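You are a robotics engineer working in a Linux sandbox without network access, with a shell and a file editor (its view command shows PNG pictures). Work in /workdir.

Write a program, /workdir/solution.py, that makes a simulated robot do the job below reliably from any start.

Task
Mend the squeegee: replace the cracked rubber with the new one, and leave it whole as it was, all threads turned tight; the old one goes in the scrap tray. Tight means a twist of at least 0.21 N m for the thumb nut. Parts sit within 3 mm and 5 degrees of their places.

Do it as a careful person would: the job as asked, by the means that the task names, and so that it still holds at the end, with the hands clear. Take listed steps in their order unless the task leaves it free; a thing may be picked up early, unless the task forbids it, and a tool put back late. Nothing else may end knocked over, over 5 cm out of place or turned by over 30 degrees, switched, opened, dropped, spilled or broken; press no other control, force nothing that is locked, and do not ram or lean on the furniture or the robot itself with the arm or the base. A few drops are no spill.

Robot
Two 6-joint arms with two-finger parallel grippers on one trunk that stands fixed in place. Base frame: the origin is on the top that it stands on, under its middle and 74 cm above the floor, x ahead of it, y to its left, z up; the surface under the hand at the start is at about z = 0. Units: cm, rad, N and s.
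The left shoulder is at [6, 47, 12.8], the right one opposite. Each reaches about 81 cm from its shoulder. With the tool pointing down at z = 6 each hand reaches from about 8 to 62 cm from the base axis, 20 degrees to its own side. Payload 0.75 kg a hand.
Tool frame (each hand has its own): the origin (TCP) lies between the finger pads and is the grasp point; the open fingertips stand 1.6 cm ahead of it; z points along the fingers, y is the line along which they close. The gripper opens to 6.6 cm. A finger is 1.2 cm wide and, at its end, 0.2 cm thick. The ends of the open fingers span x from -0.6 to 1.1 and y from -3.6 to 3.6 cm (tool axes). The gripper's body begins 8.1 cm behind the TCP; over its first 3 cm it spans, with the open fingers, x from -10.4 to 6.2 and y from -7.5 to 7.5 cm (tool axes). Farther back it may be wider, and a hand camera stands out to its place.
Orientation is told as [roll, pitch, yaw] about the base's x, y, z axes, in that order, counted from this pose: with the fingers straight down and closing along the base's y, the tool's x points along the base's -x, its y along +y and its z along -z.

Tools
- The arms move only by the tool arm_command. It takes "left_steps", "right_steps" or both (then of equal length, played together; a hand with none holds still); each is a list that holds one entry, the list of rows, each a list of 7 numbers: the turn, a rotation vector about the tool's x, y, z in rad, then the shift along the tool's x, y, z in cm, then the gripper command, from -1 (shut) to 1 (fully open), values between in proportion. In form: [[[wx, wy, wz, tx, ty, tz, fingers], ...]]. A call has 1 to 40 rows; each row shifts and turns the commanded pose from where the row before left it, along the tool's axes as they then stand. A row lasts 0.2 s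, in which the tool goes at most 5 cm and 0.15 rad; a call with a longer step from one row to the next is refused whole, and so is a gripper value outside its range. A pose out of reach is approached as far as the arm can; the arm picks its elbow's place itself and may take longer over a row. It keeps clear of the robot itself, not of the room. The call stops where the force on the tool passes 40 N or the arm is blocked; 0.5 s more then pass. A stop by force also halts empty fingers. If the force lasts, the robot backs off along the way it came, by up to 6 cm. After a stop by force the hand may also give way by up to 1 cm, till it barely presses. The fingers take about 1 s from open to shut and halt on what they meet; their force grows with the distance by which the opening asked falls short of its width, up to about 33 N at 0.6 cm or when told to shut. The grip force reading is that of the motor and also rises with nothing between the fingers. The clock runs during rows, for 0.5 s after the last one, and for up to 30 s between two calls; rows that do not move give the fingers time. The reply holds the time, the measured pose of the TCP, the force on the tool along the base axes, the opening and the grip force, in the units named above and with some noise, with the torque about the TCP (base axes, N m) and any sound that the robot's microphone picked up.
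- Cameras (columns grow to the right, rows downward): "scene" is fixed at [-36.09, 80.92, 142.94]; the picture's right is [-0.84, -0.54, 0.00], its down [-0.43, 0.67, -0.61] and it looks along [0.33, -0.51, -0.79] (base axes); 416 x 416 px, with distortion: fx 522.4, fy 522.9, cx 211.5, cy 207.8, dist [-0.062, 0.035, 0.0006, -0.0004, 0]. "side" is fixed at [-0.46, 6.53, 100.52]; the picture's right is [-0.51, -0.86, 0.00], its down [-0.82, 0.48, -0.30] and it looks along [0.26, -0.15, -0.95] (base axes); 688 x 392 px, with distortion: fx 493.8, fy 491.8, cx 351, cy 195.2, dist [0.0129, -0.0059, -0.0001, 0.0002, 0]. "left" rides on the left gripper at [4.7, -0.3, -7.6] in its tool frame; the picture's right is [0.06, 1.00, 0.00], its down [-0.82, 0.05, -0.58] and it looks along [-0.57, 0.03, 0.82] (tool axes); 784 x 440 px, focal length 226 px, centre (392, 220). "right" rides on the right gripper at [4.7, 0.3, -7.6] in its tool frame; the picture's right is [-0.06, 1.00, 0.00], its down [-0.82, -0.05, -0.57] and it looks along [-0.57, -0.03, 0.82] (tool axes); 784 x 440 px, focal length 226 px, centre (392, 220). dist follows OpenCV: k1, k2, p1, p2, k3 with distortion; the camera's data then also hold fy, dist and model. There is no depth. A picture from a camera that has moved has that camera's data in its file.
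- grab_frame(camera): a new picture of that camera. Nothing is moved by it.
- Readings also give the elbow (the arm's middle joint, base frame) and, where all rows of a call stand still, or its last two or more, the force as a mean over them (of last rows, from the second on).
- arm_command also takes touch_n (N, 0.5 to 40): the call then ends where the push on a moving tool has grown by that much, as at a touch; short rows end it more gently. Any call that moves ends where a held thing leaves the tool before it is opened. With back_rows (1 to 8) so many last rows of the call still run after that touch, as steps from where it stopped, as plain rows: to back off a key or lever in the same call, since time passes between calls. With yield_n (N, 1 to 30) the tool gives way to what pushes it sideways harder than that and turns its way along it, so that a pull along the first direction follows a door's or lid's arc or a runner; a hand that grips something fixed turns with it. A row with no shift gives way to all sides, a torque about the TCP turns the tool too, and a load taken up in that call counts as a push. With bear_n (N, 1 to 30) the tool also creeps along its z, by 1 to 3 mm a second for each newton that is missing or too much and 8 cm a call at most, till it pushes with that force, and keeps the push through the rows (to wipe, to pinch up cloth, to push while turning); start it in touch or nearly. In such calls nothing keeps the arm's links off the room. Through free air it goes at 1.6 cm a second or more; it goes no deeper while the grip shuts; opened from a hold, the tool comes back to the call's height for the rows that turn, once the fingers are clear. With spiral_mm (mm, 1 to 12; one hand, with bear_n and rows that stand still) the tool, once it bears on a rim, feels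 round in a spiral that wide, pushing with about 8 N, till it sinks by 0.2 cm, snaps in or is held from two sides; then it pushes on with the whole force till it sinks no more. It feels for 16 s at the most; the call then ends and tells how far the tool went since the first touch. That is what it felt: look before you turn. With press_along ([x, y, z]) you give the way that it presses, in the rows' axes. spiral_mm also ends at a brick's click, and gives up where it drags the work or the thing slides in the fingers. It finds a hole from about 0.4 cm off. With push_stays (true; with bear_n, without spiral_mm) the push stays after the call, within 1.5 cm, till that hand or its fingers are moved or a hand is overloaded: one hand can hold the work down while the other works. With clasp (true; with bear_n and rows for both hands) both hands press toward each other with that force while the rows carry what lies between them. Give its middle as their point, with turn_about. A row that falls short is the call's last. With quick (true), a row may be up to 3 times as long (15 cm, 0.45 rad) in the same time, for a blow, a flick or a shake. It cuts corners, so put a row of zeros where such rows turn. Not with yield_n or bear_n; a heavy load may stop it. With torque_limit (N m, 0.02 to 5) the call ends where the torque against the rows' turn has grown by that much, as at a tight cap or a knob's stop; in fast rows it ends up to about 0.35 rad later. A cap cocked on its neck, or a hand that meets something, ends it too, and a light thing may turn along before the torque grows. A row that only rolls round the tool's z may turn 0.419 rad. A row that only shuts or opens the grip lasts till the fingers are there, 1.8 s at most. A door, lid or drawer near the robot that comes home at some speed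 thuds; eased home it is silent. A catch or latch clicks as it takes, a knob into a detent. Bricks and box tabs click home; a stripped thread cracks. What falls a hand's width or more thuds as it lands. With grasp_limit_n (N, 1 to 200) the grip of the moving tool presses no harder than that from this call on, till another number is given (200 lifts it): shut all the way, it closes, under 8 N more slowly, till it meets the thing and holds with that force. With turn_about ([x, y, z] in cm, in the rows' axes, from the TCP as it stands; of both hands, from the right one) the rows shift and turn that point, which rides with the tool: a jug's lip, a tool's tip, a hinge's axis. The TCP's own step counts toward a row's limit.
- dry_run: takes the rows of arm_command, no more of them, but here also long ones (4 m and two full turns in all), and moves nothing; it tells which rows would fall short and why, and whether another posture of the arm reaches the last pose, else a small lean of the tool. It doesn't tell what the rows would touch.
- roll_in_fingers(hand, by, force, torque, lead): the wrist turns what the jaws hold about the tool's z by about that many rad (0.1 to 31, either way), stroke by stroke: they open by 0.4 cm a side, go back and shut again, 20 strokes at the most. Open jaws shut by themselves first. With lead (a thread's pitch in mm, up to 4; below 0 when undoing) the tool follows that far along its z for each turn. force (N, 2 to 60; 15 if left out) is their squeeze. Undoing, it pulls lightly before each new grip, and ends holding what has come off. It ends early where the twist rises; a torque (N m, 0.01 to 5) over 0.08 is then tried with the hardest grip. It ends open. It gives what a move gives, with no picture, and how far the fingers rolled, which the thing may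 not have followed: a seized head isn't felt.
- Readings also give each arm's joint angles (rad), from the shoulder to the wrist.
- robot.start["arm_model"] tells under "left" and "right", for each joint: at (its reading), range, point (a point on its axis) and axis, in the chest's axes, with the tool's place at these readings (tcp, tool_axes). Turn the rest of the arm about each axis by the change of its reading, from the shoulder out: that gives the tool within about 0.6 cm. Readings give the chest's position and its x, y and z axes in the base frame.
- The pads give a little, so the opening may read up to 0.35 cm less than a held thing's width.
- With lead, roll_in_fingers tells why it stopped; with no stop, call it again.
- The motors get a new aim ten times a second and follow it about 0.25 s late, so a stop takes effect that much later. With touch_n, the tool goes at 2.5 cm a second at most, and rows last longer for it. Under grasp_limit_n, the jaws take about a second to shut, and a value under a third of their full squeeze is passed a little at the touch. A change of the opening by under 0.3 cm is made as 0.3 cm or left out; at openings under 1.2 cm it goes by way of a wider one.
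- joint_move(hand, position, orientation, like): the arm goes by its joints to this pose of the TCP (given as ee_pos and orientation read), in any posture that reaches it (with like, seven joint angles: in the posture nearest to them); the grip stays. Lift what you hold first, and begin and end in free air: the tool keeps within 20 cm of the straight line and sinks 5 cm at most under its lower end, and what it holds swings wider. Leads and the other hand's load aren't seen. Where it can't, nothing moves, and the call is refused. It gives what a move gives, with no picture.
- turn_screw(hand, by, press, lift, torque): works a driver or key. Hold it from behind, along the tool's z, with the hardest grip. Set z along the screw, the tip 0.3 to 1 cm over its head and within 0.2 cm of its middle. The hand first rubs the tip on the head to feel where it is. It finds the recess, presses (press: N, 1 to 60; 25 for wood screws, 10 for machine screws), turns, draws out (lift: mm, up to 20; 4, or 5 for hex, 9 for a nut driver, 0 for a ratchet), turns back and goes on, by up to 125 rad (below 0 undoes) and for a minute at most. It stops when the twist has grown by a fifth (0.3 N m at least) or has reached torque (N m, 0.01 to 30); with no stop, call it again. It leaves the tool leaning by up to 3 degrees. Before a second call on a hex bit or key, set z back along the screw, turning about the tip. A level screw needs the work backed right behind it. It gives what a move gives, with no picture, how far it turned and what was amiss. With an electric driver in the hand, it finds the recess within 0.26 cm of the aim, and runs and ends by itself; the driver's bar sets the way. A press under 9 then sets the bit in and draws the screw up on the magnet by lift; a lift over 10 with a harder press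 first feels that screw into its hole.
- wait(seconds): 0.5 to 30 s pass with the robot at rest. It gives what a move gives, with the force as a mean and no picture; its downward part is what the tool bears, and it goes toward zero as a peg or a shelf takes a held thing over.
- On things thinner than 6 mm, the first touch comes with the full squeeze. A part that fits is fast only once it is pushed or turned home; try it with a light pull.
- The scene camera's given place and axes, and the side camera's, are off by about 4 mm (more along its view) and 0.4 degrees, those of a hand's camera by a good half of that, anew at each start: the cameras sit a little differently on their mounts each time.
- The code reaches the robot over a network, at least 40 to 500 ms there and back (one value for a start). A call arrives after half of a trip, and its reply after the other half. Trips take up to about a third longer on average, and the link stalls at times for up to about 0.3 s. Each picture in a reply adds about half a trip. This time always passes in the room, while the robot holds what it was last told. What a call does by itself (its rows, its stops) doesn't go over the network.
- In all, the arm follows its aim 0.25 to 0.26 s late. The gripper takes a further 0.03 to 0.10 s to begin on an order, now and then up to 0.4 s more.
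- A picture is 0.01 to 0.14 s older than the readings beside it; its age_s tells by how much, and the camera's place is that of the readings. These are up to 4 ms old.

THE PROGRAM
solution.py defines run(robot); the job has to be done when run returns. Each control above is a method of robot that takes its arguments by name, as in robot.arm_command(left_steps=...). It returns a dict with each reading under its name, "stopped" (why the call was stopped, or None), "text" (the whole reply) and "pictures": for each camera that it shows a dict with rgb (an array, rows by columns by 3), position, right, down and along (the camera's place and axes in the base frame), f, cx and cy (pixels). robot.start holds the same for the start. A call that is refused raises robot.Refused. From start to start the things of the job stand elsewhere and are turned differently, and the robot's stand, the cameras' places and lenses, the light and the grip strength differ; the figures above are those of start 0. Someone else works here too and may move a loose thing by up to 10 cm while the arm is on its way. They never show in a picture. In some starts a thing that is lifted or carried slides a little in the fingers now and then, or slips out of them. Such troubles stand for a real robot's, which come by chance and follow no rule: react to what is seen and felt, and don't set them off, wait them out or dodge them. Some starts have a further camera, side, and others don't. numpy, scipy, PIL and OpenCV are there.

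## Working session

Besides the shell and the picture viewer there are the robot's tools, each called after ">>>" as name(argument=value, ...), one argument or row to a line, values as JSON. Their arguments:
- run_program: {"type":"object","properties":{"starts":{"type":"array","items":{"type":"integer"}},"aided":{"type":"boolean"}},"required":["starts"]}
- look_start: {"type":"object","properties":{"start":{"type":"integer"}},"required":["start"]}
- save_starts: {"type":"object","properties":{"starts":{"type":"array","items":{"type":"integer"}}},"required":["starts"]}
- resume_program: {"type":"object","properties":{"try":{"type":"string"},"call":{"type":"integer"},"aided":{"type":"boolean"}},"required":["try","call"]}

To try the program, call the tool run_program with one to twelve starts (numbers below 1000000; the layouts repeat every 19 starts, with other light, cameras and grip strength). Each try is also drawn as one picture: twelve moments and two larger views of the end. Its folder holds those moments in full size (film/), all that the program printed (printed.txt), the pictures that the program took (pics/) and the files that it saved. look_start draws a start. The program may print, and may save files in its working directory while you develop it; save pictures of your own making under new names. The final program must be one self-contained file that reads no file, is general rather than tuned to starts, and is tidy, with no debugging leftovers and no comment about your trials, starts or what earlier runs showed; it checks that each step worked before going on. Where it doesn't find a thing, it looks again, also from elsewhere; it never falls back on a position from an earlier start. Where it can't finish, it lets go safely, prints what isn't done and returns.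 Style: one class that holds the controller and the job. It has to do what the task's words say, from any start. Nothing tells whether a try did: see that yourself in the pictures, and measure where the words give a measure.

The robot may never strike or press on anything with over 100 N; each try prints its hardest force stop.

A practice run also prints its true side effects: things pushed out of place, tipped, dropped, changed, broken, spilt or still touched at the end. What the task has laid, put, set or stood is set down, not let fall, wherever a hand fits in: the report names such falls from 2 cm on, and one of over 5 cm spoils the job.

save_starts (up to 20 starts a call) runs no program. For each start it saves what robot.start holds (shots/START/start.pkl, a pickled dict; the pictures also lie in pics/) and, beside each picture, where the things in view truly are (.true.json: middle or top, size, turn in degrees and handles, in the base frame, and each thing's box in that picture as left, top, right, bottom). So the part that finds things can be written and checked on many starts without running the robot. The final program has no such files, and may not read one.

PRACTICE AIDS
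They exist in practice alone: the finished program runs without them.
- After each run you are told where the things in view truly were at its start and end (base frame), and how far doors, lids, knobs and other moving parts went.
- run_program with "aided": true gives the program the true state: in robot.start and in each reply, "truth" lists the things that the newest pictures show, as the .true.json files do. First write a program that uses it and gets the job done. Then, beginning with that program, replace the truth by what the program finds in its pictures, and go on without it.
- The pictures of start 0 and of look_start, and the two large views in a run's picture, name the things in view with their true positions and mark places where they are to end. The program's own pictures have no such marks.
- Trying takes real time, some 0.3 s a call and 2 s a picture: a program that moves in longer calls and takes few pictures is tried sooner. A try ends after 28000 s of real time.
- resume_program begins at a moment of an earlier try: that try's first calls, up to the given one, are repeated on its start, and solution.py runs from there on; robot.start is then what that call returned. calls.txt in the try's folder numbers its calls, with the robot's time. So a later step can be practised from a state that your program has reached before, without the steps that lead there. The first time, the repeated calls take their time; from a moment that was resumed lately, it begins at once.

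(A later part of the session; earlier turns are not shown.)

```bash
cd /workdir; wc -l src/*.py; cat tmp/mk.sh; cat src/a_head.py src/b_geom.py src/c_shapes.py
```

```text
   12 src/a_head.py
   79 src/b_geom.py
  137 src/c_shapes.py
  351 src/d_vision.py
  548 src/e_job.py
  464 src/f_job.py
 1591 total
#!/bin/bash
# mk.sh            -> clean solution ; mk.sh d [rundir call] -> with logging (and resume state)
cd /workdir
if [ "$1" = d ]; then
  cat src/*.py tmp/dbg.py > solution.py
  if [ -n "$2" ]; then printf "RESUME=('/workdir/runs/%s/s%04d.pkl',%d)\n" $2 $3 $3 >> solution.py; else echo "RESUME=None" >> solution.py; fi
else cat src/*.py > solution.py; fi
python -c "import ast;ast.parse(open('solution.py').read())"
"""Mend the squeegee: swap its cracked rubber for the new one and turn the thumb nuts tight.

Lengths are in cm, angles in rad. Poses are 4x4 matrices. A part's frame lies in the middle of its
underside with x along its length; the handle's lies under the middle between its two studs.
"""
from itertools import combinations, product
from types import SimpleNamespace as Record

import cv2
import numpy as np
from scipy.spatial.transform import Rotation


# ---------------------------------------------------------------- poses

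def frame(position=(0.0, 0.0, 0.0), rotation=np.eye(3)):
    pose = np.eye(4)
    pose[:3, :3], pose[:3, 3] = rotation, position
    return pose


def twist(step):
    """The pose for a shift (first three numbers) and a rotation vector (last three)."""
    return frame(step[:3], Rotation.from_rotvec(step[3:]).as_matrix())


def untwist(pose):
    return np.r_[pose[:3, 3], Rotation.from_matrix(pose[:3, :3]).as_rotvec()]


def flat(x=0.0, y=0.0, z=0.0, yaw=0.0):
    return twist(np.array([x, y, z, 0.0, 0.0, yaw]))


def inverse(pose):
    return frame(-pose[:3, :3].T @ pose[:3, 3], pose[:3, :3].T)


def carry(pose, points):
    return np.asarray(points, float) @ pose[:3, :3].T + pose[:3, 3]


def yaw_of(pose):
    return np.arctan2(pose[1, 0], pose[0, 0])


def wrap(angle, period=2 * np.pi):
    return (angle + period / 2) % period - period / 2


def unit(vectors):
    return vectors / (np.linalg.norm(vectors, axis=-1, keepdims=True) + 1e-12)


# ---------------------------------------------------------------- the arm's chain

JOINTS = [0, 1, 3, 4, 5, 6]
POINTING_DOWN = np.diag([-1.0, 1.0, -1.0])


def make_chain(model, chest):
    return Record(at=np.array(model["at"])[JOINTS], range=np.array(model["range"])[JOINTS],
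                  points=carry(chest, model["point"])[JOINTS],
                  axes=unit(np.array(model["axis"])[JOINTS] @ chest[:3, :3].T),
                  tool=chest @ frame(model["tcp"], Rotation.from_matrix(np.array(model["tool_axes"]).T).as_matrix()))


def forward(chain, angles):
    """The tool's pose at these joint angles, and how each joint shifts and turns it along its own axes."""
    pose, points, axes = np.eye(4), [], []
    turns = Rotation.from_rotvec(chain.axes * (angles - chain.at)[:, None]).as_matrix()
    for point, axis, turn in zip(chain.points, chain.axes, turns):
        points.append(carry(pose, point))
        axes.append(pose[:3, :3] @ axis)
        pose = pose @ frame(point - turn @ point, turn)
    pose = pose @ chain.tool
    return pose, np.c_[np.cross(axes, pose[:3, 3] - points) @ pose[:3, :3], np.array(axes) @ pose[:3, :3]].T


def solve(chain, pose, angles):
    """Joint angles for a tool pose, starting from the given ones, and how far they fall short."""
    weight = np.array([1, 1, 1, 20, 20, 20.0])
    for _ in range(30):
        reached, slope = forward(chain, angles)
        miss, slope = untwist(inverse(reached) @ pose) * weight, slope * weight[:, None]
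        if np.linalg.norm(miss) < 1e-3:
            break
        step = np.linalg.solve(slope.T @ slope + 0.5 * np.eye(6), slope.T @ miss)
        angles = angles + step / max(1.0, abs(step).max() / 0.4)
    return angles, np.linalg.norm(miss)


# ---------------------------------------------------------------- shapes of the parts

LENGTH = 18.0
STUD_X, STUD_RADIUS, STUD_TOP = 5.0, 0.3, 4.32
PLATE_TOP, PLATE_FRONT, RIDGE_FRONT, RIDGE_BACK, RIDGE_TOP, RIDGE_ROUND = 0.9, -1.55, 3.5, 8.05, 2.4, 0.45
RUBBER_WIDTH, RUBBER_THICK, RUBBER_HOLE_Y = 5.5, 0.9, 1.39
STRIP_WIDTH, STRIP_THICK = 2.5, 0.8
NUT_RADIUS, NUT_HEIGHT, COLLAR_RADIUS, COLLAR_HEIGHT = 1.385, 1.5, 0.81, 0.5
BAR_HOLE, NUT_HOLE = 0.475, 0.41
PAD = 0.55  # from the fingertips to where their pads take a nut
TRAY_LENGTH, TRAY_WIDTH, TRAY_HEIGHT, TRAY_FLOOR = 23.0, 12.0, 2.5, 0.4
BOARD_WIDTH, BOARD_DEPTH, BOARD_HEIGHT, BOARD_LEAN = 42.0, 19.3, 26.5, 15.0
UP = np.array([0.0, 0.0, 1.0])

# Paints as stretches (from, to, width) in the plane of log(R/G) and log(B/G).
PAINTS = {
    "grey": ((0.02, -0.03), (-0.05, 0.04), 0.07),
    "green": ((-0.38, -0.22), (-1.40, -0.62), 0.12),
    "red": ((0.48, 0.00), (0.95, -0.25), 0.09),
    "brown": ((0.22, -0.17), (0.48, -0.45), 0.09),
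    "brass": ((0.15, -0.62), (0.25, -1.30), 0.12),
    "blue": ((-0.16, 0.33), (-0.55, 0.68), 0.10),
}
PAINT_NAMES = list(PAINTS)


# An edge shows where it is an outline. Bright metal mirrors what is round it in its flanks, so of that
# only the lip of the top face counts, as of a hole.
OUTLINE, LIP, HOLE = range(3)


def rim(points, along, face, other, paint, radius=0.0, kind=OUTLINE):
    """Samples of an edge between two faces; a rounded edge lies `radius` outside them."""
    count = len(points)
    return dict(point=points, along=np.broadcast_to(along, (count, 3)), face=np.broadcast_to(face, (count, 3)),
                other=np.broadcast_to(other, (count, 3)), radius=np.full(count, radius),
                paint=np.full(count, PAINT_NAMES.index(paint)), kind=np.full(count, kind),
                lengthwise=np.full(count, np.array_equal(along, (1, 0, 0))))


def block(low, high, paint, radius=0.0, kind=OUTLINE):
    """A box with its edges."""
    low, high, axes = np.array(low, float), np.array(high, float), np.eye(3)
    ends, rims = (low + radius, high - radius), []
    for a, b, c in ((0, 2, 1), (1, 2, 0), (2, 0, 1))[:3 if kind == OUTLINE else 2]:
        span = ends[1][a] - ends[0][a]
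        steps = np.linspace(0.15, span - 0.15, max(2, int(span / 0.3)))
        for i in (0, 1):
            for j in (0, 1):
                corner = axes[a] * ends[0][a] + axes[b] * ends[i][b] + axes[c] * ends[j][c]
                rims.append(rim(corner + steps[:, None] * axes[a], axes[a],
                                axes[b] * (2 * i - 1), axes[c] * (2 * j - 1), paint, radius, kind))
    shave = radius * 0.3
    return Record(normals=np.r_[axes, -axes], offsets=np.r_[high, -low] - shave, paint=paint, rims=rims, hollow=False)


def circle(count):
    angles = np.arange(count) * 2 * np.pi / count
    return np.c_[np.cos(angles), np.sin(angles), np.zeros(count)]


def peg(x, y, radius, bottom, top, paint, count):
    """An upright metal cylinder with the lips of its ends and its two flanks."""
    out, sides = circle(count), circle(12)
    axis = np.c_[np.full(6, x), np.full(6, y), np.linspace(bottom + 0.2, top - 0.15, 6)]
    rims = [rim(out * radius + (x, y, z), np.cross(UP, out), face, out, paint, kind=LIP) for z, face in ((top, UP), (bottom, -UP))]
    rims += [rim(axis, way, np.zeros(3), np.zeros(3), paint, radius) for way in (UP, -UP)]
    return Record(normals=np.r_[sides, [UP, -UP]], paint=paint, rims=rims, hollow=False,
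                  offsets=np.r_[sides @ (x, y, 0.0) + radius, top, -bottom])


def shape(solids, holes, box, top):
    """Solids, the round holes (x, y, radius) through them and their footprint, with all edge samples in one table."""
    out, paint = circle(20), solids[0].paint
    rims = [edge for solid in solids for edge in solid.rims]
    rims += [rim(out * radius + (x, y, z), np.cross(UP, out), face, -out, paint, kind=HOLE)
             for x, y, radius in holes for z, face in ((top, UP), (0.0, -UP))]
    return Record(solids=solids, box=box, width=box[3] - box[2], top=top, paint=paint, round=False, tips=0.17, tipped=0,
                  edges={key: np.concatenate([edge[key] for edge in rims]) for key in rims[0]})


def bar(width, thick, hole_y, paint, kind=OUTLINE):
    return shape([block((-LENGTH / 2, -width / 2, 0), (LENGTH / 2, width / 2, thick), paint, kind=kind)],
                 [(x, hole_y, BAR_HOLE) for x in (-STUD_X, STUD_X)], (-LENGTH / 2, LENGTH / 2, -width / 2, width / 2), thick)


def rubber(paint, width=RUBBER_WIDTH):
    """A rubber, which a grip squashes to a lesser width."""
    return bar(width, RUBBER_THICK, RUBBER_HOLE_Y * width / RUBBER_WIDTH, paint)


def nut(tipped):
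    """A thumb nut on its collar, or tipped by one or two quarter turns, and how high the fingertips stand to grip it."""
    head = peg(0, 0, NUT_RADIUS, COLLAR_HEIGHT, NUT_HEIGHT, "brass", 48)
    made = shape([head, peg(0, 0, COLLAR_RADIUS, 0, COLLAR_HEIGHT, "brass", 24)], [(0, 0, NUT_HOLE)], (-NUT_RADIUS, NUT_RADIUS) * 2, NUT_HEIGHT)
    middle = (COLLAR_HEIGHT + NUT_HEIGHT) / 2
    height = (middle, NUT_RADIUS - 0.03, NUT_HEIGHT - middle)[tipped]
    made.lie = twist(np.array([0, 0, height, 0, tipped * np.pi / 2, 0])) @ frame((0, 0, -middle))
    made.round, made.tips, made.tipped = tipped != 1, max(height - PAD, 0.25), tipped
    for solid in made.solids:
        solid.normals = solid.normals @ made.lie[:3, :3].T
        solid.offsets = solid.offsets + solid.normals @ made.lie[:3, 3]
    made.edges.update({key: made.edges[key] @ made.lie[:3, :3].T for key in ("along", "face", "other")},
                      point=carry(made.lie, made.edges["point"]))
    return made


def tray():
    """A tub that narrows toward its floor, so that only its rim makes an outline."""
    x, y = TRAY_LENGTH / 2, TRAY_WIDTH / 2
    tub = block((-x, -y, 0), (x, y, TRAY_HEIGHT), "blue", 0.2)
    tub.rims, tub.hollow = block((-x, -y, TRAY_HEIGHT - 0.4), (x, y, TRAY_HEIGHT), "blue", 0.2).rims, True
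    return shape([tub], [], (-x, x, -y, y), TRAY_HEIGHT - 0.5)


def board_rim(inset, count=9):
    """Points round the leaflet's leaning board, that far inside its edge; its frame lies under its front edge."""
    steps, ends = np.meshgrid(np.linspace(-1, 1, count), (-1.0, 1.0))
    slope = np.array([0.0, BOARD_LEAN, BOARD_HEIGHT]) / 2
    across, up = np.r_[steps, ends].reshape(-1, 1), np.r_[ends, steps].reshape(-1, 1)
    return across * (BOARD_WIDTH / 2 - inset, 0, 0) + slope + up * (slope - inset * unit(slope))


def make_shapes():
    plate = block((-LENGTH / 2, PLATE_FRONT, 0), (LENGTH / 2, RIDGE_BACK - 0.3, PLATE_TOP), "brown")
    ridge = block((-LENGTH / 2, RIDGE_FRONT, 0), (LENGTH / 2, RIDGE_BACK, RIDGE_TOP), "brown", RIDGE_ROUND)
    studs = [peg(x, 0, STUD_RADIUS, PLATE_TOP, STUD_TOP, "grey", 16) for x in (-STUD_X, STUD_X)]
    return {
        "handle": shape([plate, ridge, *studs], [], (-LENGTH / 2, LENGTH / 2, PLATE_FRONT, RIDGE_BACK), RIDGE_TOP),
        "old": rubber("red"),
        "new": rubber("green"),
        "strip": bar(STRIP_WIDTH, STRIP_THICK, 0.0, "grey", LIP),
        "nut0": nut(0),
        "nut1": nut(0),
        "tray": tray(),
    }
```

```bash
cd /workdir; cat src/d_vision.py
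```

```text
# ---------------------------------------------------------------- pictures

# Outline of a finger, y counted from its pad: along the back, across the tip, along the far side.
FINGER = np.array([[1.382, 1.608, -1.5], [0.778, 0.024, 1.723], [-0.207, -0.007, 1.627], [-1.919, 0.474, -3.0]])
KNUCKLE = np.array([[2.80, 0.3, -4.85], [2.80, 9.0, -4.85], [0.0, 9.0, -6.0], [-2.5, 0.5, -4.5]])


def camera_pose(picture):
    axes = np.column_stack([picture["right"], picture["down"], picture["along"]])
    return frame(picture["position"], Rotation.from_matrix(axes).as_matrix())


def project(view, points):
    """Pixels of points given in the camera's frame."""
    x, y = (points[..., :2] / np.maximum(points[..., 2:], 0.05)).transpose(-1, *range(points.ndim - 1))
    k1, k2, p1, p2, k3 = view.dist
    r2 = np.minimum(x * x + y * y, 1.5)
    scale = 1 + r2 * (k1 + r2 * (k2 + r2 * k3))
    return np.stack([view.fx * (x * scale + 2 * p1 * x * y + p2 * (r2 + 2 * x * x)) + view.cx,
                     view.fy * (y * scale + 2 * p2 * x * y + p1 * (r2 + 2 * y * y)) + view.cy], -1)


def sample(image, pixels):
    """The image at any array of pixels; zero outside it."""
    grid = pixels.reshape(-1, pixels.shape[-2], 2).astype(np.float32)
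    values = cv2.remap(image, grid[..., 0], grid[..., 1], cv2.INTER_LINEAR)
    return values.reshape(pixels.shape[:-1] + image.shape[2:])


def make_view(picture, pose):
    """A picture with its lens and, for each paint, how likely each pixel is to show it."""
    rgb = picture["rgb"].astype(np.float32)
    view = Record(rgb=cv2.GaussianBlur(rgb, (0, 0), 0.6), clear=np.ones(rgb.shape[:2], np.float32),
                  fx=picture["f"], fy=picture.get("fy", picture["f"]), cx=picture["cx"] - 0.5, cy=picture["cy"] - 0.5,
                  dist=picture.get("dist", np.zeros(5)), pose=pose)
    logs = np.log(cv2.GaussianBlur(rgb, (0, 0), 0.8) + 8)
    chroma = logs[..., [0, 2]] - logs[..., 1:2]
    top = np.stack(np.meshgrid(np.arange(0.0, 60), np.arange(-50.0, 50), [0.0]), -1)[:, :, 0]
    on_top = project(view, carry(inverse(view.pose), top))
    tints = sample(chroma, on_top)[sample(view.rgb, on_top).mean(-1) > 70]
    tints = tints[np.linalg.norm(tints, axis=-1) < 0.25]
    if len(tints) > 20:
        chroma -= np.median(tints, axis=0)
    likely = []
    for start, end, width in PAINTS.values():
        start, span = np.float32(start), np.float32(end) - np.float32(start)
        share = np.clip((chroma - start) @ span / (span @ span), 0, 1)
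        likely.append(np.exp(-((chroma - start - share[..., None] * span) ** 2).sum(-1) / (2 * width ** 2)))
    view.paint = np.array(likely) / (np.sum(likely, axis=0) + np.float32(0.01))
    view.light = logs.mean(-1)
    return view


def finger_points(points, gap, side):
    return (points + (0, gap / 2, 0)) * (1, side, 1)


def mask_fingers(view, mount, gap):
    """Mark what the hand's own fingers hide."""
    wedge = np.array([FINGER[1] + 2 * (FINGER[0] - FINGER[1]), FINGER[1], FINGER[2], KNUCKLE[3]])
    for side in (1, -1):
        for outline in (wedge, KNUCKLE):
            pixels = project(view, carry(inverse(mount), finger_points(outline, gap, side)))
            cv2.fillPoly(view.clear, [pixels.round().astype(np.int32)], 0.0)
    view.clear[int(view.clear.shape[0] * 0.85):] = 0
    view.clear = cv2.erode(view.clear, np.ones((3, 3), np.uint8))


def blanked(view, outlines):
    """A copy of a view in which whatever lies within each of these sets of points counts as hidden."""
    view = Record(**{**vars(view), "clear": view.clear.copy()})
    for points in outlines:
        local = carry(inverse(view.pose), points)
        if local[:, 2].max() > 2:
            cv2.fillConvexPoly(view.clear, cv2.convexHull(project(view, local[local[:, 2] > 2]).astype(np.int32)), 0.0)
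    return view


def peak(strength, score, steps):
    """Per row: the step of best score, refined by the strength round it, and that score."""
    rows = np.arange(len(score))[:, None]
    best = np.clip(score.argmax(1), 3, len(steps) - 4)[:, None] + np.arange(-3, 4)
    weight = np.maximum(strength[rows, best], 0) ** 2 + 1e-9
    return (weight * steps[best]).sum(1) / weight.sum(1), score.max(1)


def fit_mount(view, gap, mount):
    """Where the camera really sits on the hand, from the fingers' outlines."""
    spread, offset = np.array([0.25] * 3 + [0.004] * 3), np.zeros(6)
    lines = [(finger_points(FINGER[i] + np.linspace(*span)[:, None] * (FINGER[i + 1] - FINGER[i]), gap, side), side)
             for side in (1, -1) for i, span in enumerate(((0.1, 0.97, 25), (0.2, 0.8, 8), (0.03, 0.9, 25)))]

    def pixels(step):
        back = inverse(frame(mount[:3, 3] + step[:3], mount[:3, :3] @ twist(step)[:3, :3]))
        return [project(view, carry(back, points)) for points, _ in lines]

    for reach in (24, 16, 8, 4, 3):
        steps, targets, normals, good = np.arange(-reach, reach + 0.1, 0.5), [], [], []
        for (_, side), at in zip(lines, pixels(offset)):
            normal = unit(at[-1] - at[0])[::-1] * (-side, side)
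            bright = sample(view.rgb, at[:, None] + steps[:, None] * normal).mean(-1)
            rise = np.gradient(bright, axis=1)
            shift, score = peak(rise, rise / (bright + 20) * (bright < 170), steps)
            targets.append(at + shift[:, None] * normal)
            normals.append(np.broadcast_to(normal, at.shape))
            good.append(score > 0.04)
        targets, normals, good = map(np.concatenate, (targets, normals, good))

        def misses(step):
            return ((targets - np.concatenate(pixels(step))) * normals).sum(1)

        for scale in (reach / 2, reach / 4, reach / 8, reach / 8):
            miss = misses(offset)
            slope = np.column_stack([(miss - misses(offset + 1e-5 * axis)) / 1e-5 for axis in np.eye(6)])
            weight = good / (1 + (miss / scale) ** 2) ** 2 / 0.4 ** 2
            offset = offset + np.linalg.solve(slope.T @ (slope * weight[:, None]) + np.diag(spread ** -2),
                                              slope.T @ (weight * miss) - offset / spread ** 2)
    return frame(mount[:3, 3] + offset[:3], mount[:3, :3] @ twist(offset)[:3, :3])


# ---------------------------------------------------------------- fitting shapes to a picture

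def lineage(bodies, name):
    return [] if name is None else [name] + lineage(bodies, bodies[name].parent)


def placed(bodies, name):
    """A body's pose in the base frame."""
    body = bodies[name]
    return body.pose if body.parent is None else placed(bodies, body.parent) @ body.pose


def cast(seen, rays):
    """Depth and paint of the first solid on each ray from the camera; the bare top counts as grey."""
    depth, paint = np.full(len(rays), np.inf), np.zeros(len(rays), int)
    for solids, pose in seen:
        origin, local = inverse(pose)[:3, 3], rays @ pose[:3, :3]
        for solid in solids:
            rate = local @ solid.normals.T
            reach = (solid.offsets - solid.normals @ origin) / np.where(abs(rate) < 1e-9, 1e-9, rate)
            enter, leave = np.where(rate < 0, reach, 0).max(1), np.where(rate >= 0, reach, np.inf).min(1)
            surface = leave if solid.hollow else enter
            hit = (enter < leave) & (surface < depth)
            depth[hit], paint[hit] = surface[hit], PAINT_NAMES.index(solid.paint)
    return depth, paint


def outline(view, bodies):
    """The edge samples that the camera should see, in its frame, with the paints inside and outside."""
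    back = inverse(placed(bodies, "camera"))
    poses = {name: back @ placed(bodies, name) for name, body in bodies.items() if body.shape}
    tables = []
    for name, pose in poses.items():
        edges = bodies[name].shape.edges
        point = carry(pose, edges["point"])
        along, face, other = (edges[key] @ pose[:3, :3].T for key in ("along", "face", "other"))
        facing, flank, lip = (face * point).sum(1), ~edges["face"].any(1), edges["kind"] != OUTLINE
        out = unit(np.cross(along, point))
        out *= np.where(flank | ((out * np.where(lip[:, None], other, face + other)).sum(1) > 0), 1, -1)[:, None]
        keep = np.where(lip, facing < 0, flank | (facing * (other * point).sum(1) < 0)) & (point[:, 2] > 2)
        tables.append((np.full(keep.sum(), name), (point + out * edges["radius"][:, None])[keep], along[keep],
                       out[keep], edges["paint"][keep], edges["kind"][keep], edges["lengthwise"][keep]))
    owner, point, along, out, inside, kind, lengthwise = (np.concatenate(column) for column in zip(*tables))
    pixel = project(view, point)
    normal = unit(project(view, point + 0.01 * along) - pixel)[:, ::-1] * (1, -1)
    normal *= np.sign(((project(view, point + 0.01 * out) - pixel) * normal).sum(1))[:, None]
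    solids, step = [(bodies[name].shape.solids, pose) for name, pose in poses.items()], out * point[:, 2:] / view.fx
    distance = np.linalg.norm(point, axis=1)
    near, inner = cast(solids, unit(point - 1.5 * step))
    far, outside = cast(solids, unit(point + 1.5 * step))
    keep = (np.minimum(near, far) > distance - np.where(kind == OUTLINE, 0.9, 0.4)) & (inner == inside)
    keep &= (kind != OUTLINE) | (outside != inside)
    keep &= sample(view.clear, pixel[:, None] + np.array([[-2.5], [0.0], [2.5]]) * normal[:, None]).min(1) > 0.99
    return Record(owner=owner[keep], point=point[keep], pixel=pixel[keep], normal=normal[keep],
                  inside=inside[keep], outside=outside[keep], hole=kind[keep] == HOLE, lengthwise=lengthwise[keep])


def find_edges(view, edges, reach):
    """How far along its normal each expected edge lies in the picture, and how clearly it shows."""
    steps = np.arange(-reach - 3, reach + 3.1, 0.5)
    pixels = edges.pixel[:, None] + steps[:, None] * edges.normal[:, None]
    paints, rows = np.array([sample(paint, pixels) for paint in view.paint]), np.arange(len(pixels))
    kernel = np.float32([[1, 1, 1, 1, 0, 0, 0, -1, -1, -1, -1]]) / 4
    colours = sample(view.rgb, pixels)
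    darker, fading, falling = (cv2.filter2D(profile, -1, kernel, borderType=cv2.BORDER_REPLICATE) for profile in
                               (np.log(colours + 8), paints[edges.inside, rows], paints[edges.outside, rows]))
    within = np.roll(paints[edges.inside, rows], 4, axis=1)
    change = np.where((edges.inside == edges.outside)[:, None], np.minimum(2 * abs(darker).max(-1), 0.7) * within,
                      (fading - falling) / 2)
    change = np.where(edges.hole[:, None], np.maximum(np.minimum(1.5 * abs(darker.mean(-1)), 1), fading), change)
    strength = np.linalg.norm(np.gradient(colours, axis=1), axis=-1)
    clear = cv2.erode(sample(view.clear, pixels), np.ones((1, 7), np.uint8)) > 0.99
    score = change * strength / (strength + 8) * clear * (abs(steps) <= reach) * (1 - 0.4 * (steps / reach) ** 2)
    return peak(strength, score, steps)


def fit_scene(view, bodies, free, doubt):
    """Move the free bodies, whose joint covariance is `doubt`, till their outlines meet the picture's edges.

    `free` holds their expected poses. Gives the bodies, their steps from there, the covariance left and the edge samples.
    """
    stiffness = np.linalg.inv(doubt)

    def steps():
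        return np.concatenate([untwist(inverse(pose) @ bodies[name].pose) for name, pose in free.items()])

    for reach in (14, 12, 8, 5, 3, 2, 2):
        edges = outline(view, bodies)
        if len(edges.point) == 0:
            return None
        shift, score = find_edges(view, edges, reach)
        pull = np.column_stack([((project(view, edges.point + 1e-4 * axis) - edges.pixel) * edges.normal).sum(1) / 1e-4
                                for axis in np.eye(3)])
        back, slopes = inverse(placed(bodies, "camera")), []
        for name in free:
            pose = back @ placed(bodies, name)
            riders = [owner for owner in bodies if name in lineage(bodies, owner)]
            sign = np.isin(edges.owner, riders).astype(float) - ("camera" in riders)
            lever = np.cross(edges.point - pose[:3, 3], pull)
            slopes.append(sign[:, None] * np.c_[pull @ pose[:3, :3], lever @ pose[:3, :3]])
        slope = np.hstack(slopes)
        trust, step = np.clip(score * 3 - 0.2, 0, 1) / 0.7 ** 2, np.zeros(len(doubt))
        for scale in np.geomspace(reach, max(0.8, reach / 4), 5):
            weight = trust / (1 + ((shift - slope @ step) / scale) ** 2) ** 2 / max(1.0, scale) ** 2
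            firmness = slope.T @ (slope * weight[:, None]) + stiffness
            step = np.linalg.solve(firmness, slope.T @ (weight * shift) - stiffness @ steps())
        for name, part in zip(free, step.reshape(-1, 6)):
            bodies[name].pose = bodies[name].pose @ twist(part)
    edges.met = (trust > 0.3) & (abs(shift - slope @ step) < 1.2)
    return Record(bodies=bodies, steps=steps(), doubt=np.linalg.inv(firmness), edges=edges)


def agreement(fit, name):
    """The share of the expected edges of a part, with all on it, that were met.

    Of a loose part, the edges along it and those across it count apart, and the lesser share is given.
    """
    if fit is None:
        return 0.0
    own = np.isin(fit.edges.owner, [each for each in fit.bodies if name in lineage(fit.bodies, each)])
    groups = [own] if fit.bodies[name].parent == "handle" else [own & fit.edges.lengthwise, own & ~fit.edges.lengthwise]
    return min([fit.edges.met[group].mean() for group in groups if group.sum() >= 15], default=0.0) * (own.sum() >= 20)


# ---------------------------------------------------------------- searching the top

CELL = 0.5
CELLS = np.stack(np.meshgrid(np.arange(-15, 80, CELL), np.arange(-75, 75, CELL), indexing="ij"), -1)


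def from_above(view, image, height, cells):
    """A layer of a view as it lies at that height over these cells of the top; zero where they are hidden."""
    local = carry(inverse(view.pose), np.dstack([cells, np.full(cells.shape[:2], height)]))
    ahead = local[..., 2] > 0.3 * np.linalg.norm(local, axis=-1)
    return sample((image * view.clear).astype(np.float32), project(view, local)) * ahead


def evidence_for(view, paint):
    """For each pixel, how much it speaks for (+) or against (-) a paint."""
    return (2 * view.paint[PAINT_NAMES.index(paint)] - 1) * (view.light > 3.5)


def window_round(allowed, margin):
    return tuple(slice(max(used.min() - margin, 0), used.max() + margin + 1) for used in np.nonzero(allowed))


def in_range(view):
    """The cells that a camera sees steeply enough."""
    return np.linalg.norm(CELLS - view.pose[:2, 3], axis=-1) < 1.8 * view.pose[2, 3]


def usual_light(view):
    """How bright the bare top is."""
    light, grey = (from_above(view, layer, 0.0, CELLS) for layer in (view.light, evidence_for(view, "grey")))
    return np.median(light[(grey > 0) & (light > 4) & (np.linalg.norm(CELLS - (25, 0), axis=-1) < 35)])


def not_bare(view):
    """The cells that show neither the bare top nor something as dark as the robot."""
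    light, grey = (from_above(view, layer, 0.0, CELLS) for layer in (view.light, evidence_for(view, "grey")))
    return (grey < -0.2) & (light > usual_light(view) - 0.6) & in_range(view)


def search_board(views):
    """The pose at which the rim of the leaflet's board is brighter than what lies round it, and its score."""
    layers = [(view, cv2.dilate(view.light, np.ones((3, 3), np.uint8)), usual_light(view)) for view in views]
    best = (np.array([48.0, 0.0, -np.pi / 2]), 0.0)
    for span, step, inset in (((24, 42, 0.7), (1.5, 1.5, 0.07), 1.6), ((3, 3, 0.1), (0.5, 0.5, 0.02), 0.8)):
        xs, ys, yaws = (np.arange(mid - far, mid + far + 0.01, near) for mid, far, near in zip(best[0], span, step))
        places, best = np.stack(np.meshgrid(xs, ys, [0.0]), -1).reshape(-1, 1, 3), (best[0], 0.0)
        for yaw in yaws:
            score = 0.0
            for view, paper, usual in layers:
                inside, outside = (sample(image, project(view, carry(inverse(view.pose), places + carry(flat(yaw=yaw), rim))))
                                   for image, rim in ((paper, board_rim(inset)), (view.light, board_rim(-inset))))
                score = score + np.clip(inside - np.maximum(outside, usual - 0.1), 0, 0.25).mean(1) * 4 / len(views)
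            if score.max() > best[1]:
                best = (np.r_[places[score.argmax(), 0, :2], yaw], score.max())
    return flat(*best[0][:2], yaw=best[0][2]), best[1]


def search(view, patches, allowed):
    """The flat pose, in an allowed cell, at which the patches (paint, height, x0, x1, y0, y1) best explain the view.

    Also gives its score, 1 at best. A patch counts for its paint inside it and against that paint round it.
    """
    half = int((np.abs([patch[2:] for patch in patches]).max() * 1.35 + 2) / CELL)
    x, y = np.meshgrid(*[np.arange(-half, half + 1) * CELL] * 2, indexing="ij")
    cells, allowed = (grid[window_round(allowed, half)] for grid in (CELLS, allowed))
    maps = [from_above(view, evidence_for(view, paint), height, cells) for paint, height, *_ in patches]
    best = (None, -np.inf)
    symmetric = len(patches) == 1 and sum(patches[0][4:]) == 0
    for yaw in np.arange(45 if symmetric else 90) * np.pi / 45:
        u, v = x * np.cos(yaw) + y * np.sin(yaw), y * np.cos(yaw) - x * np.sin(yaw)
        score, area = 0.0, 0.0
        for evidence, (_, _, x0, x1, y0, y1) in zip(maps, patches):
            outside = np.maximum(np.maximum(x0 - u, u - x1), np.maximum(y0 - v, v - y1))
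            inner = np.clip(0.5 - outside / CELL, 0, 1).astype(np.float32)
            border = ((outside > 0.6) & (outside < 2.0)).astype(np.float32)
            score = (score + cv2.filter2D(np.where(evidence > 0, evidence, 0.5 * evidence), -1, inner)
                     - cv2.filter2D(np.maximum(evidence, 0), -1, border))
            area += inner.sum()
        score = np.where(allowed, score / area, -np.inf)
        cell = np.unravel_index(score.argmax(), score.shape)
        if score[cell] > best[1]:
            best = (flat(*cells[cell], yaw=yaw), score[cell])
    return best


def search_holes(view, height, allowed):
    """Like `search`, for a bar as grey as the top: the best pair of dark spots as far apart as the studs."""
    cells, allowed = (cv2.resize(grid[window_round(allowed, 12)].astype(np.float32), None, fx=4, fy=4) for grid in (CELLS, allowed))
    light, grey = (from_above(view, layer, height, cells) for layer in (view.light, view.paint[PAINT_NAMES.index("grey")]))
    ring = cv2.circle(np.zeros((15, 15), np.uint8), (7, 7), 7, 1)
    depth = np.where((cv2.erode(grey, ring) > 0.3) & (light > 2), cv2.erode(light, ring) - cv2.blur(light, (3, 3)), 0)
    spots = np.argwhere((depth > 0.12) & (depth == cv2.dilate(depth, np.ones((9, 9), np.uint8))))
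    best = (None, -np.inf)
    for pair in combinations(spots, 2):
        rows, columns = np.transpose(pair)
        first, second = cells[rows, columns]
        score = min(*depth[rows, columns], 0.6) - (np.linalg.norm(second - first) - 2 * STUD_X) ** 2 / 3
        if score > best[1] and allowed[rows.sum() // 2, columns.sum() // 2] > 0.5:
            best = (flat(*(first + second) / 2, yaw=np.arctan2(*(second - first)[::-1])), score)
    return best


def box_distance(points, box):
    """How far points lie outside (+) or inside (-) the box (x0, x1, y0, y1), seen from above."""
    x, y = (np.maximum(box[2 * i] - points[..., i], points[..., i] - box[2 * i + 1]) for i in (0, 1))
    return np.hypot(np.maximum(x, 0), np.maximum(y, 0)) + np.minimum(np.maximum(x, y), 0)
```

```bash
cd /workdir; cat src/e_job.py | head -300
```

```text
# ---------------------------------------------------------------- the controller and the job

HANDS = {"left": -1, "right": 1}
NUTS = ("nut0", "nut1")
SHAPES, TIPPED_NUTS = make_shapes(), [nut(tipped) for tipped in range(3)]
LABELS = {"handle": "squeegee", "old": "cracked rubber", "new": "new rubber", "strip": "clamp strip",
          "nut0": "first thumb nut", "nut1": "second thumb nut", "tray": "scrap tray"}
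CLAMP_TOP = PLATE_TOP + RUBBER_THICK + STRIP_THICK
SEATS = {"old": flat(0, -RUBBER_HOLE_Y, PLATE_TOP), "new": flat(0, -RUBBER_HOLE_Y, PLATE_TOP),
         "strip": flat(0, 0, PLATE_TOP + RUBBER_THICK),
         "nut0": flat(-STUD_X, 0, CLAMP_TOP), "nut1": flat(STUD_X, 0, CLAMP_TOP)}
RUBBER_FRONT = -RUBBER_HOLE_Y - RUBBER_WIDTH / 2
PITCH, THREAD_TOP, TIGHT = 0.125, 3.32, 0.21

FULL_GAP, TIP, WRIST = 6.6, 1.72, 20.0
# Fingers, knuckles and body of a hand: boxes with x along its heading, and their heights over the tool's origin.
HAND = [((-1.5, 1.5, -4.0, 4.0), -TIP), ((-2.4, 2.4, -7.0, 7.0), 3.3), ((-6.2, 10.4, -3.5, 3.5), 8.1)]
LEANING = twist(np.array([0, 0, TIP - PAD, 0, 0.7, 0])) @ frame((0, 0, PAD - TIP))  # the grip that tips a nut
ARM_SPAN, ROLL_RANGE = 59.7, 2.85
EASY, ENOUGH = 4.0, 1.5  # margins of reach
TURNS = np.arange(12) * np.pi / 6
TRAVEL_HEIGHT, HOVER_HEIGHT, LOOKOUT_HEIGHT = 8.7, 13.0, 30.0
POSTS, TAPER = [(0.0, 0.0, 5.5), (6.0, 47.0, 13.0), (6.0, -47.0, 13.0)], 0.35  # the robot's own, as cones: x, y, radius
LOOKOUTS = [(x, side * y) for x, y in ((22.0, 16.0), (42.0, 26.0), (12.0, 26.0)) for side in (1, -1)]
WORKSPACE = box_distance(CELLS, (-5, 68, -65, 65)) < 0
PLAY = np.array([0.003, 0.019, 0.010, 0.004, 0.0055, 0.005])  # lag of each joint behind its aim, from friction

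# Standard deviations. An arm's error is six joint offsets, a shift of its foot and a small pose at the tool.
ARM_ERROR = np.r_[[0.04] * 6, 0.8, 0.8, 0.4, [0.0] * 6]
ARM_DRIFT = np.r_[[0.0007] * 6, [0.01] * 3]
ARM_REST = np.r_[[0.05] * 3, [0.003] * 3]
LYING = np.array([1.0, 1.0, 0.005, 0.001, 0.001, 0.08])
SEATED = np.array([0.06, 0.06, 0.02, 0.003, 0.003, 0.01])
THREADED = np.array([0.01, 0.01, 0.2, 0.002, 0.002, 0.002])
GRIPPED = np.array([0.2, 0.1, 0.4, 0.015, 0.04, 0.015])
ASKEW = np.array([1.0, 1.0, 0.8, 0.15, 0.15, 0.08])
AGREED = 0.35  # the share of a part's edges that has to be met


class Trouble(Exception):
    """A step didn't work out."""


def downward(position, yaw):
    """The pose of a tool that points down, with its camera on the side away from `yaw`."""
    return flat(*position, yaw) @ frame(rotation=POINTING_DOWN)


def heading(tool):
    return yaw_of(tool) + np.pi


def raised(pose, height):
    return frame((0, 0, height)) @ pose


def shortfall(margin, wanted, needed):
    """A cost that grows gently as a margin falls below what is wanted, and steeply below what is needed."""
    return np.maximum(wanted - margin, 0) ** 2 + 100 * np.maximum(needed - margin, 0)


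def seen_from(x, y, yaw, point):
    """A point of the top in the frames that lie at x, y and are turned by yaw."""
    cos, sin = np.cos(yaw), np.sin(yaw)
    return np.stack([(point[0] - x) * cos + (point[1] - y) * sin, (point[1] - y) * cos - (point[0] - x) * sin], -1)


def board_gap(board, box, x, y, z, yaw):
    """The room between the leaflet's leaning board and a box whose underside lies at this pose."""
    above = (-BOARD_WIDTH / 2, BOARD_WIDTH / 2, BOARD_LEAN * min(z / BOARD_HEIGHT, 1.0), BOARD_LEAN + 1)
    cos, sin = np.cos(yaw), np.sin(yaw)
    gaps = [box_distance(seen_from(*board[:2, 3], yaw_of(board), (x + u * cos - v * sin, y + u * sin + v * cos)), above)
            for u, v in product(box[:2], box[2:])]
    gaps += [box_distance(seen_from(x, y, yaw, carry(board, (u, v, 0))), box) for u, v in product(above[:2], above[2:])]
    return np.min(gaps, axis=0) + 10 * max(z - BOARD_HEIGHT, 0)


class Mender:
    def __init__(self, robot):
        self.robot, start = robot, robot.start
        chest = frame(start["chest position"], np.array(start["chest axes"]).T)
        self.bodies, self.arms, self.slots, size = {}, {}, {}, 0
        for name, length in [(hand, len(ARM_ERROR)) for hand in HANDS] + [(part, 6) for part in SHAPES]:
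            self.slots[name], size = slice(size, size + length), size + length
        self.doubt = np.zeros((size, size))
        for name, side in HANDS.items():
            chain, picture = make_chain(start["arm_model"][name], chest), start["pictures"][name]
            mount = fit_mount(make_view(picture, camera_pose(picture)), start[name + "_finger_gap"],
                              inverse(chain.tool) @ camera_pose(picture))
            self.arms[name] = Record(name=name, side=side, chain=chain, shoulder=chain.points[1], mount=mount,
                                     error=np.zeros(len(ARM_ERROR)), grip=1.0, aim=chain.at, play=PLAY, drags=[], knows=set(),
                                     lag_doubt=np.array([np.diag([play, play / 3]) ** 2 for play in PLAY]))
            self.bodies[name] = Record(shape=None, pose=chain.tool, parent=None)
            self.forget(self.slots[name], ARM_ERROR)
        self.read(start)
        self.fixed_cameras = [camera for camera, picture in start["pictures"].items()
                              if camera == "scene" or camera == "side" and -picture["along"][2] > 0.55]
        self.board, self.failed_grips = None, []
        self.missing, self.seen, self.fallen = ["tray", "new", "handle"], set(), set()
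        self.tightenings, self.unchecked = dict.fromkeys(NUTS, 0), ["handle", "tray"]
        for name in self.missing:
            self.assume(name, None, np.eye(4))
        for name in ("old", "strip", *NUTS):
            self.assume(name, "handle", SEATS[name])

    # ------------------------------------------------------------ what is known

    def forget(self, slot, spread):
        self.doubt[slot, :], self.doubt[:, slot] = 0.0, 0.0
        self.doubt[slot, slot] = np.diag(np.square(spread))

    def assume(self, name, parent, pose):
        """Note a part at this pose on its parent: a hand, the handle, the tray, or None for the top."""
        spread = {None: LYING, "tray": LYING, "handle": THREADED if name in NUTS else SEATED}.get(parent, GRIPPED)
        form = self.bodies[name].shape if name in NUTS and name in self.bodies else SHAPES[name]
        self.bodies[name] = Record(shape=form, pose=pose, rest=pose, parent=parent, spread=spread)
        self.forget(self.slots[name], spread)

    def hand_over(self, name, parent):
        """Note that a part, where it is, now belongs to this hand or tray."""
        self.assume(name, parent, inverse(self.where(parent)) @ self.where(name))

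    def lose(self, name):
        """Note that a part has got away, so that it has to be found and picked up."""
        pose = self.where(name)
        self.assume(name, None, flat(*pose[:2, 3], yaw=yaw_of(pose)))
        self.missing.append(name)
        self.seen.add(name)
        self.fallen.add(name)

    def loosen(self, name, share):
        """Allow for a part having shifted by that share of its spread."""
        slot = self.slots[name]
        self.doubt[slot, slot] += np.diag((share * self.bodies[name].spread) ** 2)

    def where(self, name):
        return placed(self.bodies, name)

    def on(self, name):
        return self.bodies[name].parent

    def tipped(self, name):
        return self.bodies[name].shape.tipped

    def root(self, name):
        return lineage(self.bodies, name)[-1]

    def held_by(self, arm):
        return next((name for name in SHAPES if self.on(name) == arm.name), None)

    def footprint(self, name):
        covered = name == "handle" and "handle" in (self.on("old"), self.on("new"))
        return (-LENGTH / 2, LENGTH / 2, RUBBER_FRONT, RIDGE_BACK) if covered else SHAPES[name].box

    def read(self, reply):
        """Take in a reply's readings; the finely read position sharpens the coarsely read joint angles."""
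        for name, arm in self.arms.items():
            angles = np.array(reply[name + "_joint angles"])[JOINTS]
            pose, slope = forward(arm.chain, angles)
            arm.angles = angles + np.linalg.pinv(slope[:3]) @ carry(inverse(pose), reply[name + "_ee_pos"])
            arm.gap, arm.twist = reply[name + "_finger_gap"], reply[name + "_ft_torque"][2]
            self.bodies[name].pose = self.tool_at(arm, arm.angles)
        return reply

    # ------------------------------------------------------------ what an arm can reach

    @staticmethod
    def tool_at(arm, angles):
        return frame(arm.error[6:9]) @ forward(arm.chain, angles + arm.error[:6])[0] @ twist(arm.error[9:])

    @staticmethod
    def bearing(arm, x, y):
        return np.arctan2(y - arm.shoulder[1], x - arm.shoulder[0])

    def angles_for(self, arm, pose, guess=None):
        """Joint readings that put the tool truly at this pose, or None if it is out of reach."""
        if guess is None:
            bearing = self.bearing(arm, *pose[:2, 3])
            guess = np.array([arm.side * bearing, 0.2, 1.6, 0.0, 1.4, arm.side * wrap(bearing - heading(pose))])
        angles, short = solve(arm.chain, frame(-arm.error[6:9]) @ pose @ inverse(twist(arm.error[9:])), guess)
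        angles = angles - arm.error[:6]
        inside = (angles > arm.chain.range[:, 0] + 0.04) & (angles < arm.chain.range[:, 1] - 0.04)
        return angles if short < 0.01 and inside.all() else None

    def clearance(self, arm, x, y, z, yaw):
        """The room that a hand and its load have from the robot's own posts and, with a margin, from the leaflet."""
        boxes, gaps, name = list(HAND), [], self.held_by(arm)
        if name:
            behind, _, below = self.bodies[name].pose[:3, 3]
            boxes.append((np.subtract(SHAPES[name].box, (behind, behind, 0, 0)), -below))
        for box, height in boxes:
            gaps += [box_distance(seen_from(x, y, yaw, place), box) - radius + TAPER * (z + height) for *place, radius in POSTS]
            if self.board is not None:
                gaps.append(board_gap(self.board, box, x, y, z + height, yaw) - 2.0)
        return np.min(gaps, axis=0)

    def ease(self, arm, x, y, z, yaw):
        """The least margin, in cm, that the arm has with its tool pointing down there."""
        stretch = np.hypot(np.hypot(x - arm.shoulder[0], y - arm.shoulder[1]), z + WRIST - arm.shoulder[2])
        roll = abs(wrap(self.bearing(arm, x, y) - yaw))
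        return np.minimum(np.minimum(ARM_SPAN - stretch, 20 * (ROLL_RANGE - roll)), self.clearance(arm, x, y, z, yaw))

    def ease_at(self, arm, tool):
        return self.ease(arm, *tool[:3, 3], heading(tool))

    def near(self, arm, tool):
        """The pose nearest to this one that is within the arm's reach and clear of the posts and the leaflet."""
        place, z, shoulder = tool[:2, 3], tool[2, 3], arm.shoulder[:2]
        limit = np.sqrt((ARM_SPAN - 1) ** 2 - (z + WRIST - arm.shoulder[2]) ** 2)
        for _ in range(4):
            gaps = self.clearance(arm, *(place + [(0, 0), (0.1, 0), (0, 0.1)]).T, z, heading(tool))
            place = place - min(gaps[0], 0) * unit(gaps[1:] - gaps[0])
            place = shoulder + (place - shoulder) * min(1, limit / np.linalg.norm(place - shoulder))
        roll = wrap(self.bearing(arm, *place) - heading(tool))
        return frame((*place, z), flat(yaw=roll - np.clip(roll, -ROLL_RANGE, ROLL_RANGE))[:3, :3] @ tool[:3, :3])

    # ------------------------------------------------------------ moving

    def play_rows(self, arm, rows, aim, **options):
        """Play rows (turn, shift) that lead the arm's aim to these angles. Gives why it was stopped, or None."""
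        rows = [[*map(float, row), arm.grip] for row in rows]
        for first in range(0, len(rows), 40):
            reply = self.read(self.robot.arm_command(**{arm.name + "_steps": [rows[first:first + 40]]}, **options))
            if reply["stopped"] or "bear_n" in options:
                self.halted(arm)
                return reply["stopped"]
        arm.aim = aim
        if abs(aim - arm.angles).max() > 0.12:
            self.halted(arm)
        return None

    @staticmethod
    def halted(arm):
        """An arm that is stopped, or kept off the robot itself, aims at where it has got to."""
        arm.aim = arm.angles
        arm.lag_doubt[:, 0, :], arm.lag_doubt[:, :, 0] = 0.0, 0.0
        arm.lag_doubt[:, 0, 0] = arm.play ** 2

    def send(self, arm, aims, **options):
        """Lead the arm's aim through these joint angles."""
        poses, rows = [forward(arm.chain, angles)[0] for angles in [arm.aim, *aims]], []
        for before, after in zip(poses, poses[1:]):
            whole = untwist(inverse(before) @ after)
            count = int(max(np.linalg.norm(whole[:3]) / 4.9, np.linalg.norm(whole[3:]) / 0.148)) + 1
            rows += [np.r_[whole[3:], whole[:3] @ twist(whole * i / count)[:3, :3]] / count for i in range(count)]
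        return self.play_rows(arm, rows, aims[-1], **options)

    def roll_to(self, arm, roll, pace=0.41, **options):
        """Roll the wrist to this angle; a larger one is clockwise as seen from above."""
        angle = roll - arm.side * arm.aim[5]
        count = int(abs(angle) / pace) + 1
        aim = np.r_[arm.aim[:5], arm.side * roll]
        return self.play_rows(arm, [(0, 0, angle / count, 0, 0, 0)] * count, aim, **options)

    def move(self, arm, pose, pace=4.0, detour=False, touching=False):
        """Go straight to a pose, each joint's aim running ahead by its friction lag and easing off at the end."""
        goal, here = self.angles_for(arm, pose), self.where(arm.name)
        if goal is None:
            raise Trouble(f"a place is out of the {arm.name} arm's reach")
        length = np.linalg.norm(pose[:3, 3] - here[:3, 3])
        count = int(max(length / pace, abs(goal - arm.angles).max() / 0.14)) + 1
        path = [arm.angles]
        for share in np.arange(1, count) / count:
            between = arm.angles + share * (goal - arm.angles)
            straight = frame(here[:3, 3] + share * (pose[:3, 3] - here[:3, 3]), self.tool_at(arm, between)[:3, :3])
            angles = self.angles_for(arm, self.near(arm, straight) if detour else straight, between)
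            path.append(between if angles is None else angles)
        path = np.array(path + [goal])
        changes = np.diff(path, axis=0)
        ways = np.sign(changes) * (abs(changes) * count > 3e-4)
        aims = [path[0] + ways[0] * arm.play, *(path[1:] + ways * arm.play)]
        stopped = self.send(arm, aims + aims[-1:] * 2 + [goal])
        if stopped:
            raise Trouble(f"the {arm.name} arm was stopped ({stopped})")
        if touching:
            return
        if np.linalg.norm(pose[:3, 3] - self.where(arm.name)[:3, 3]) > min(1.3 + 0.3 * length, 4.0):
            self.halted(arm)
            raise Trouble(f"the {arm.name} arm fell short of its aim")
        self.learn_lag(arm, goal, ways[-1], changes[-1])

    @staticmethod
    def learn_lag(arm, goal, ways, speeds):
        """Update each joint's aim and lag from how far it ended from its goal."""
        arm.lag_doubt += np.diag([1.0, 0.5]) * ((0.02 * PLAY + 0.03 * abs(speeds)) ** 2)[:, None, None]
        lens = np.c_[abs(ways), -ways]
        shared = np.einsum("jab,jb->ja", arm.lag_doubt, lens)
        gain = shared / ((shared * lens).sum(1) + (0.0006 + 0.05 * abs(speeds)) ** 2)[:, None]
        change = gain * (arm.angles - goal)[:, None]
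        arm.lag_doubt -= gain[:, :, None] * shared[:, None, :]
        arm.aim, arm.play = goal + change[:, 0], np.clip(arm.play + change[:, 1], 0.3 * PLAY, 2 * PLAY)

    def miss(self, arm, pose):
        """How far the tool is from a pose, heights counting half and turns as at the studs."""
        return np.linalg.norm(untwist(inverse(pose) @ self.where(arm.name)) * [1, 1, 0.5, 3, 3, STUD_X])

    def reach(self, arm, pose, within, pace=1.5):
        """Move till the tool is that near to the pose."""
```

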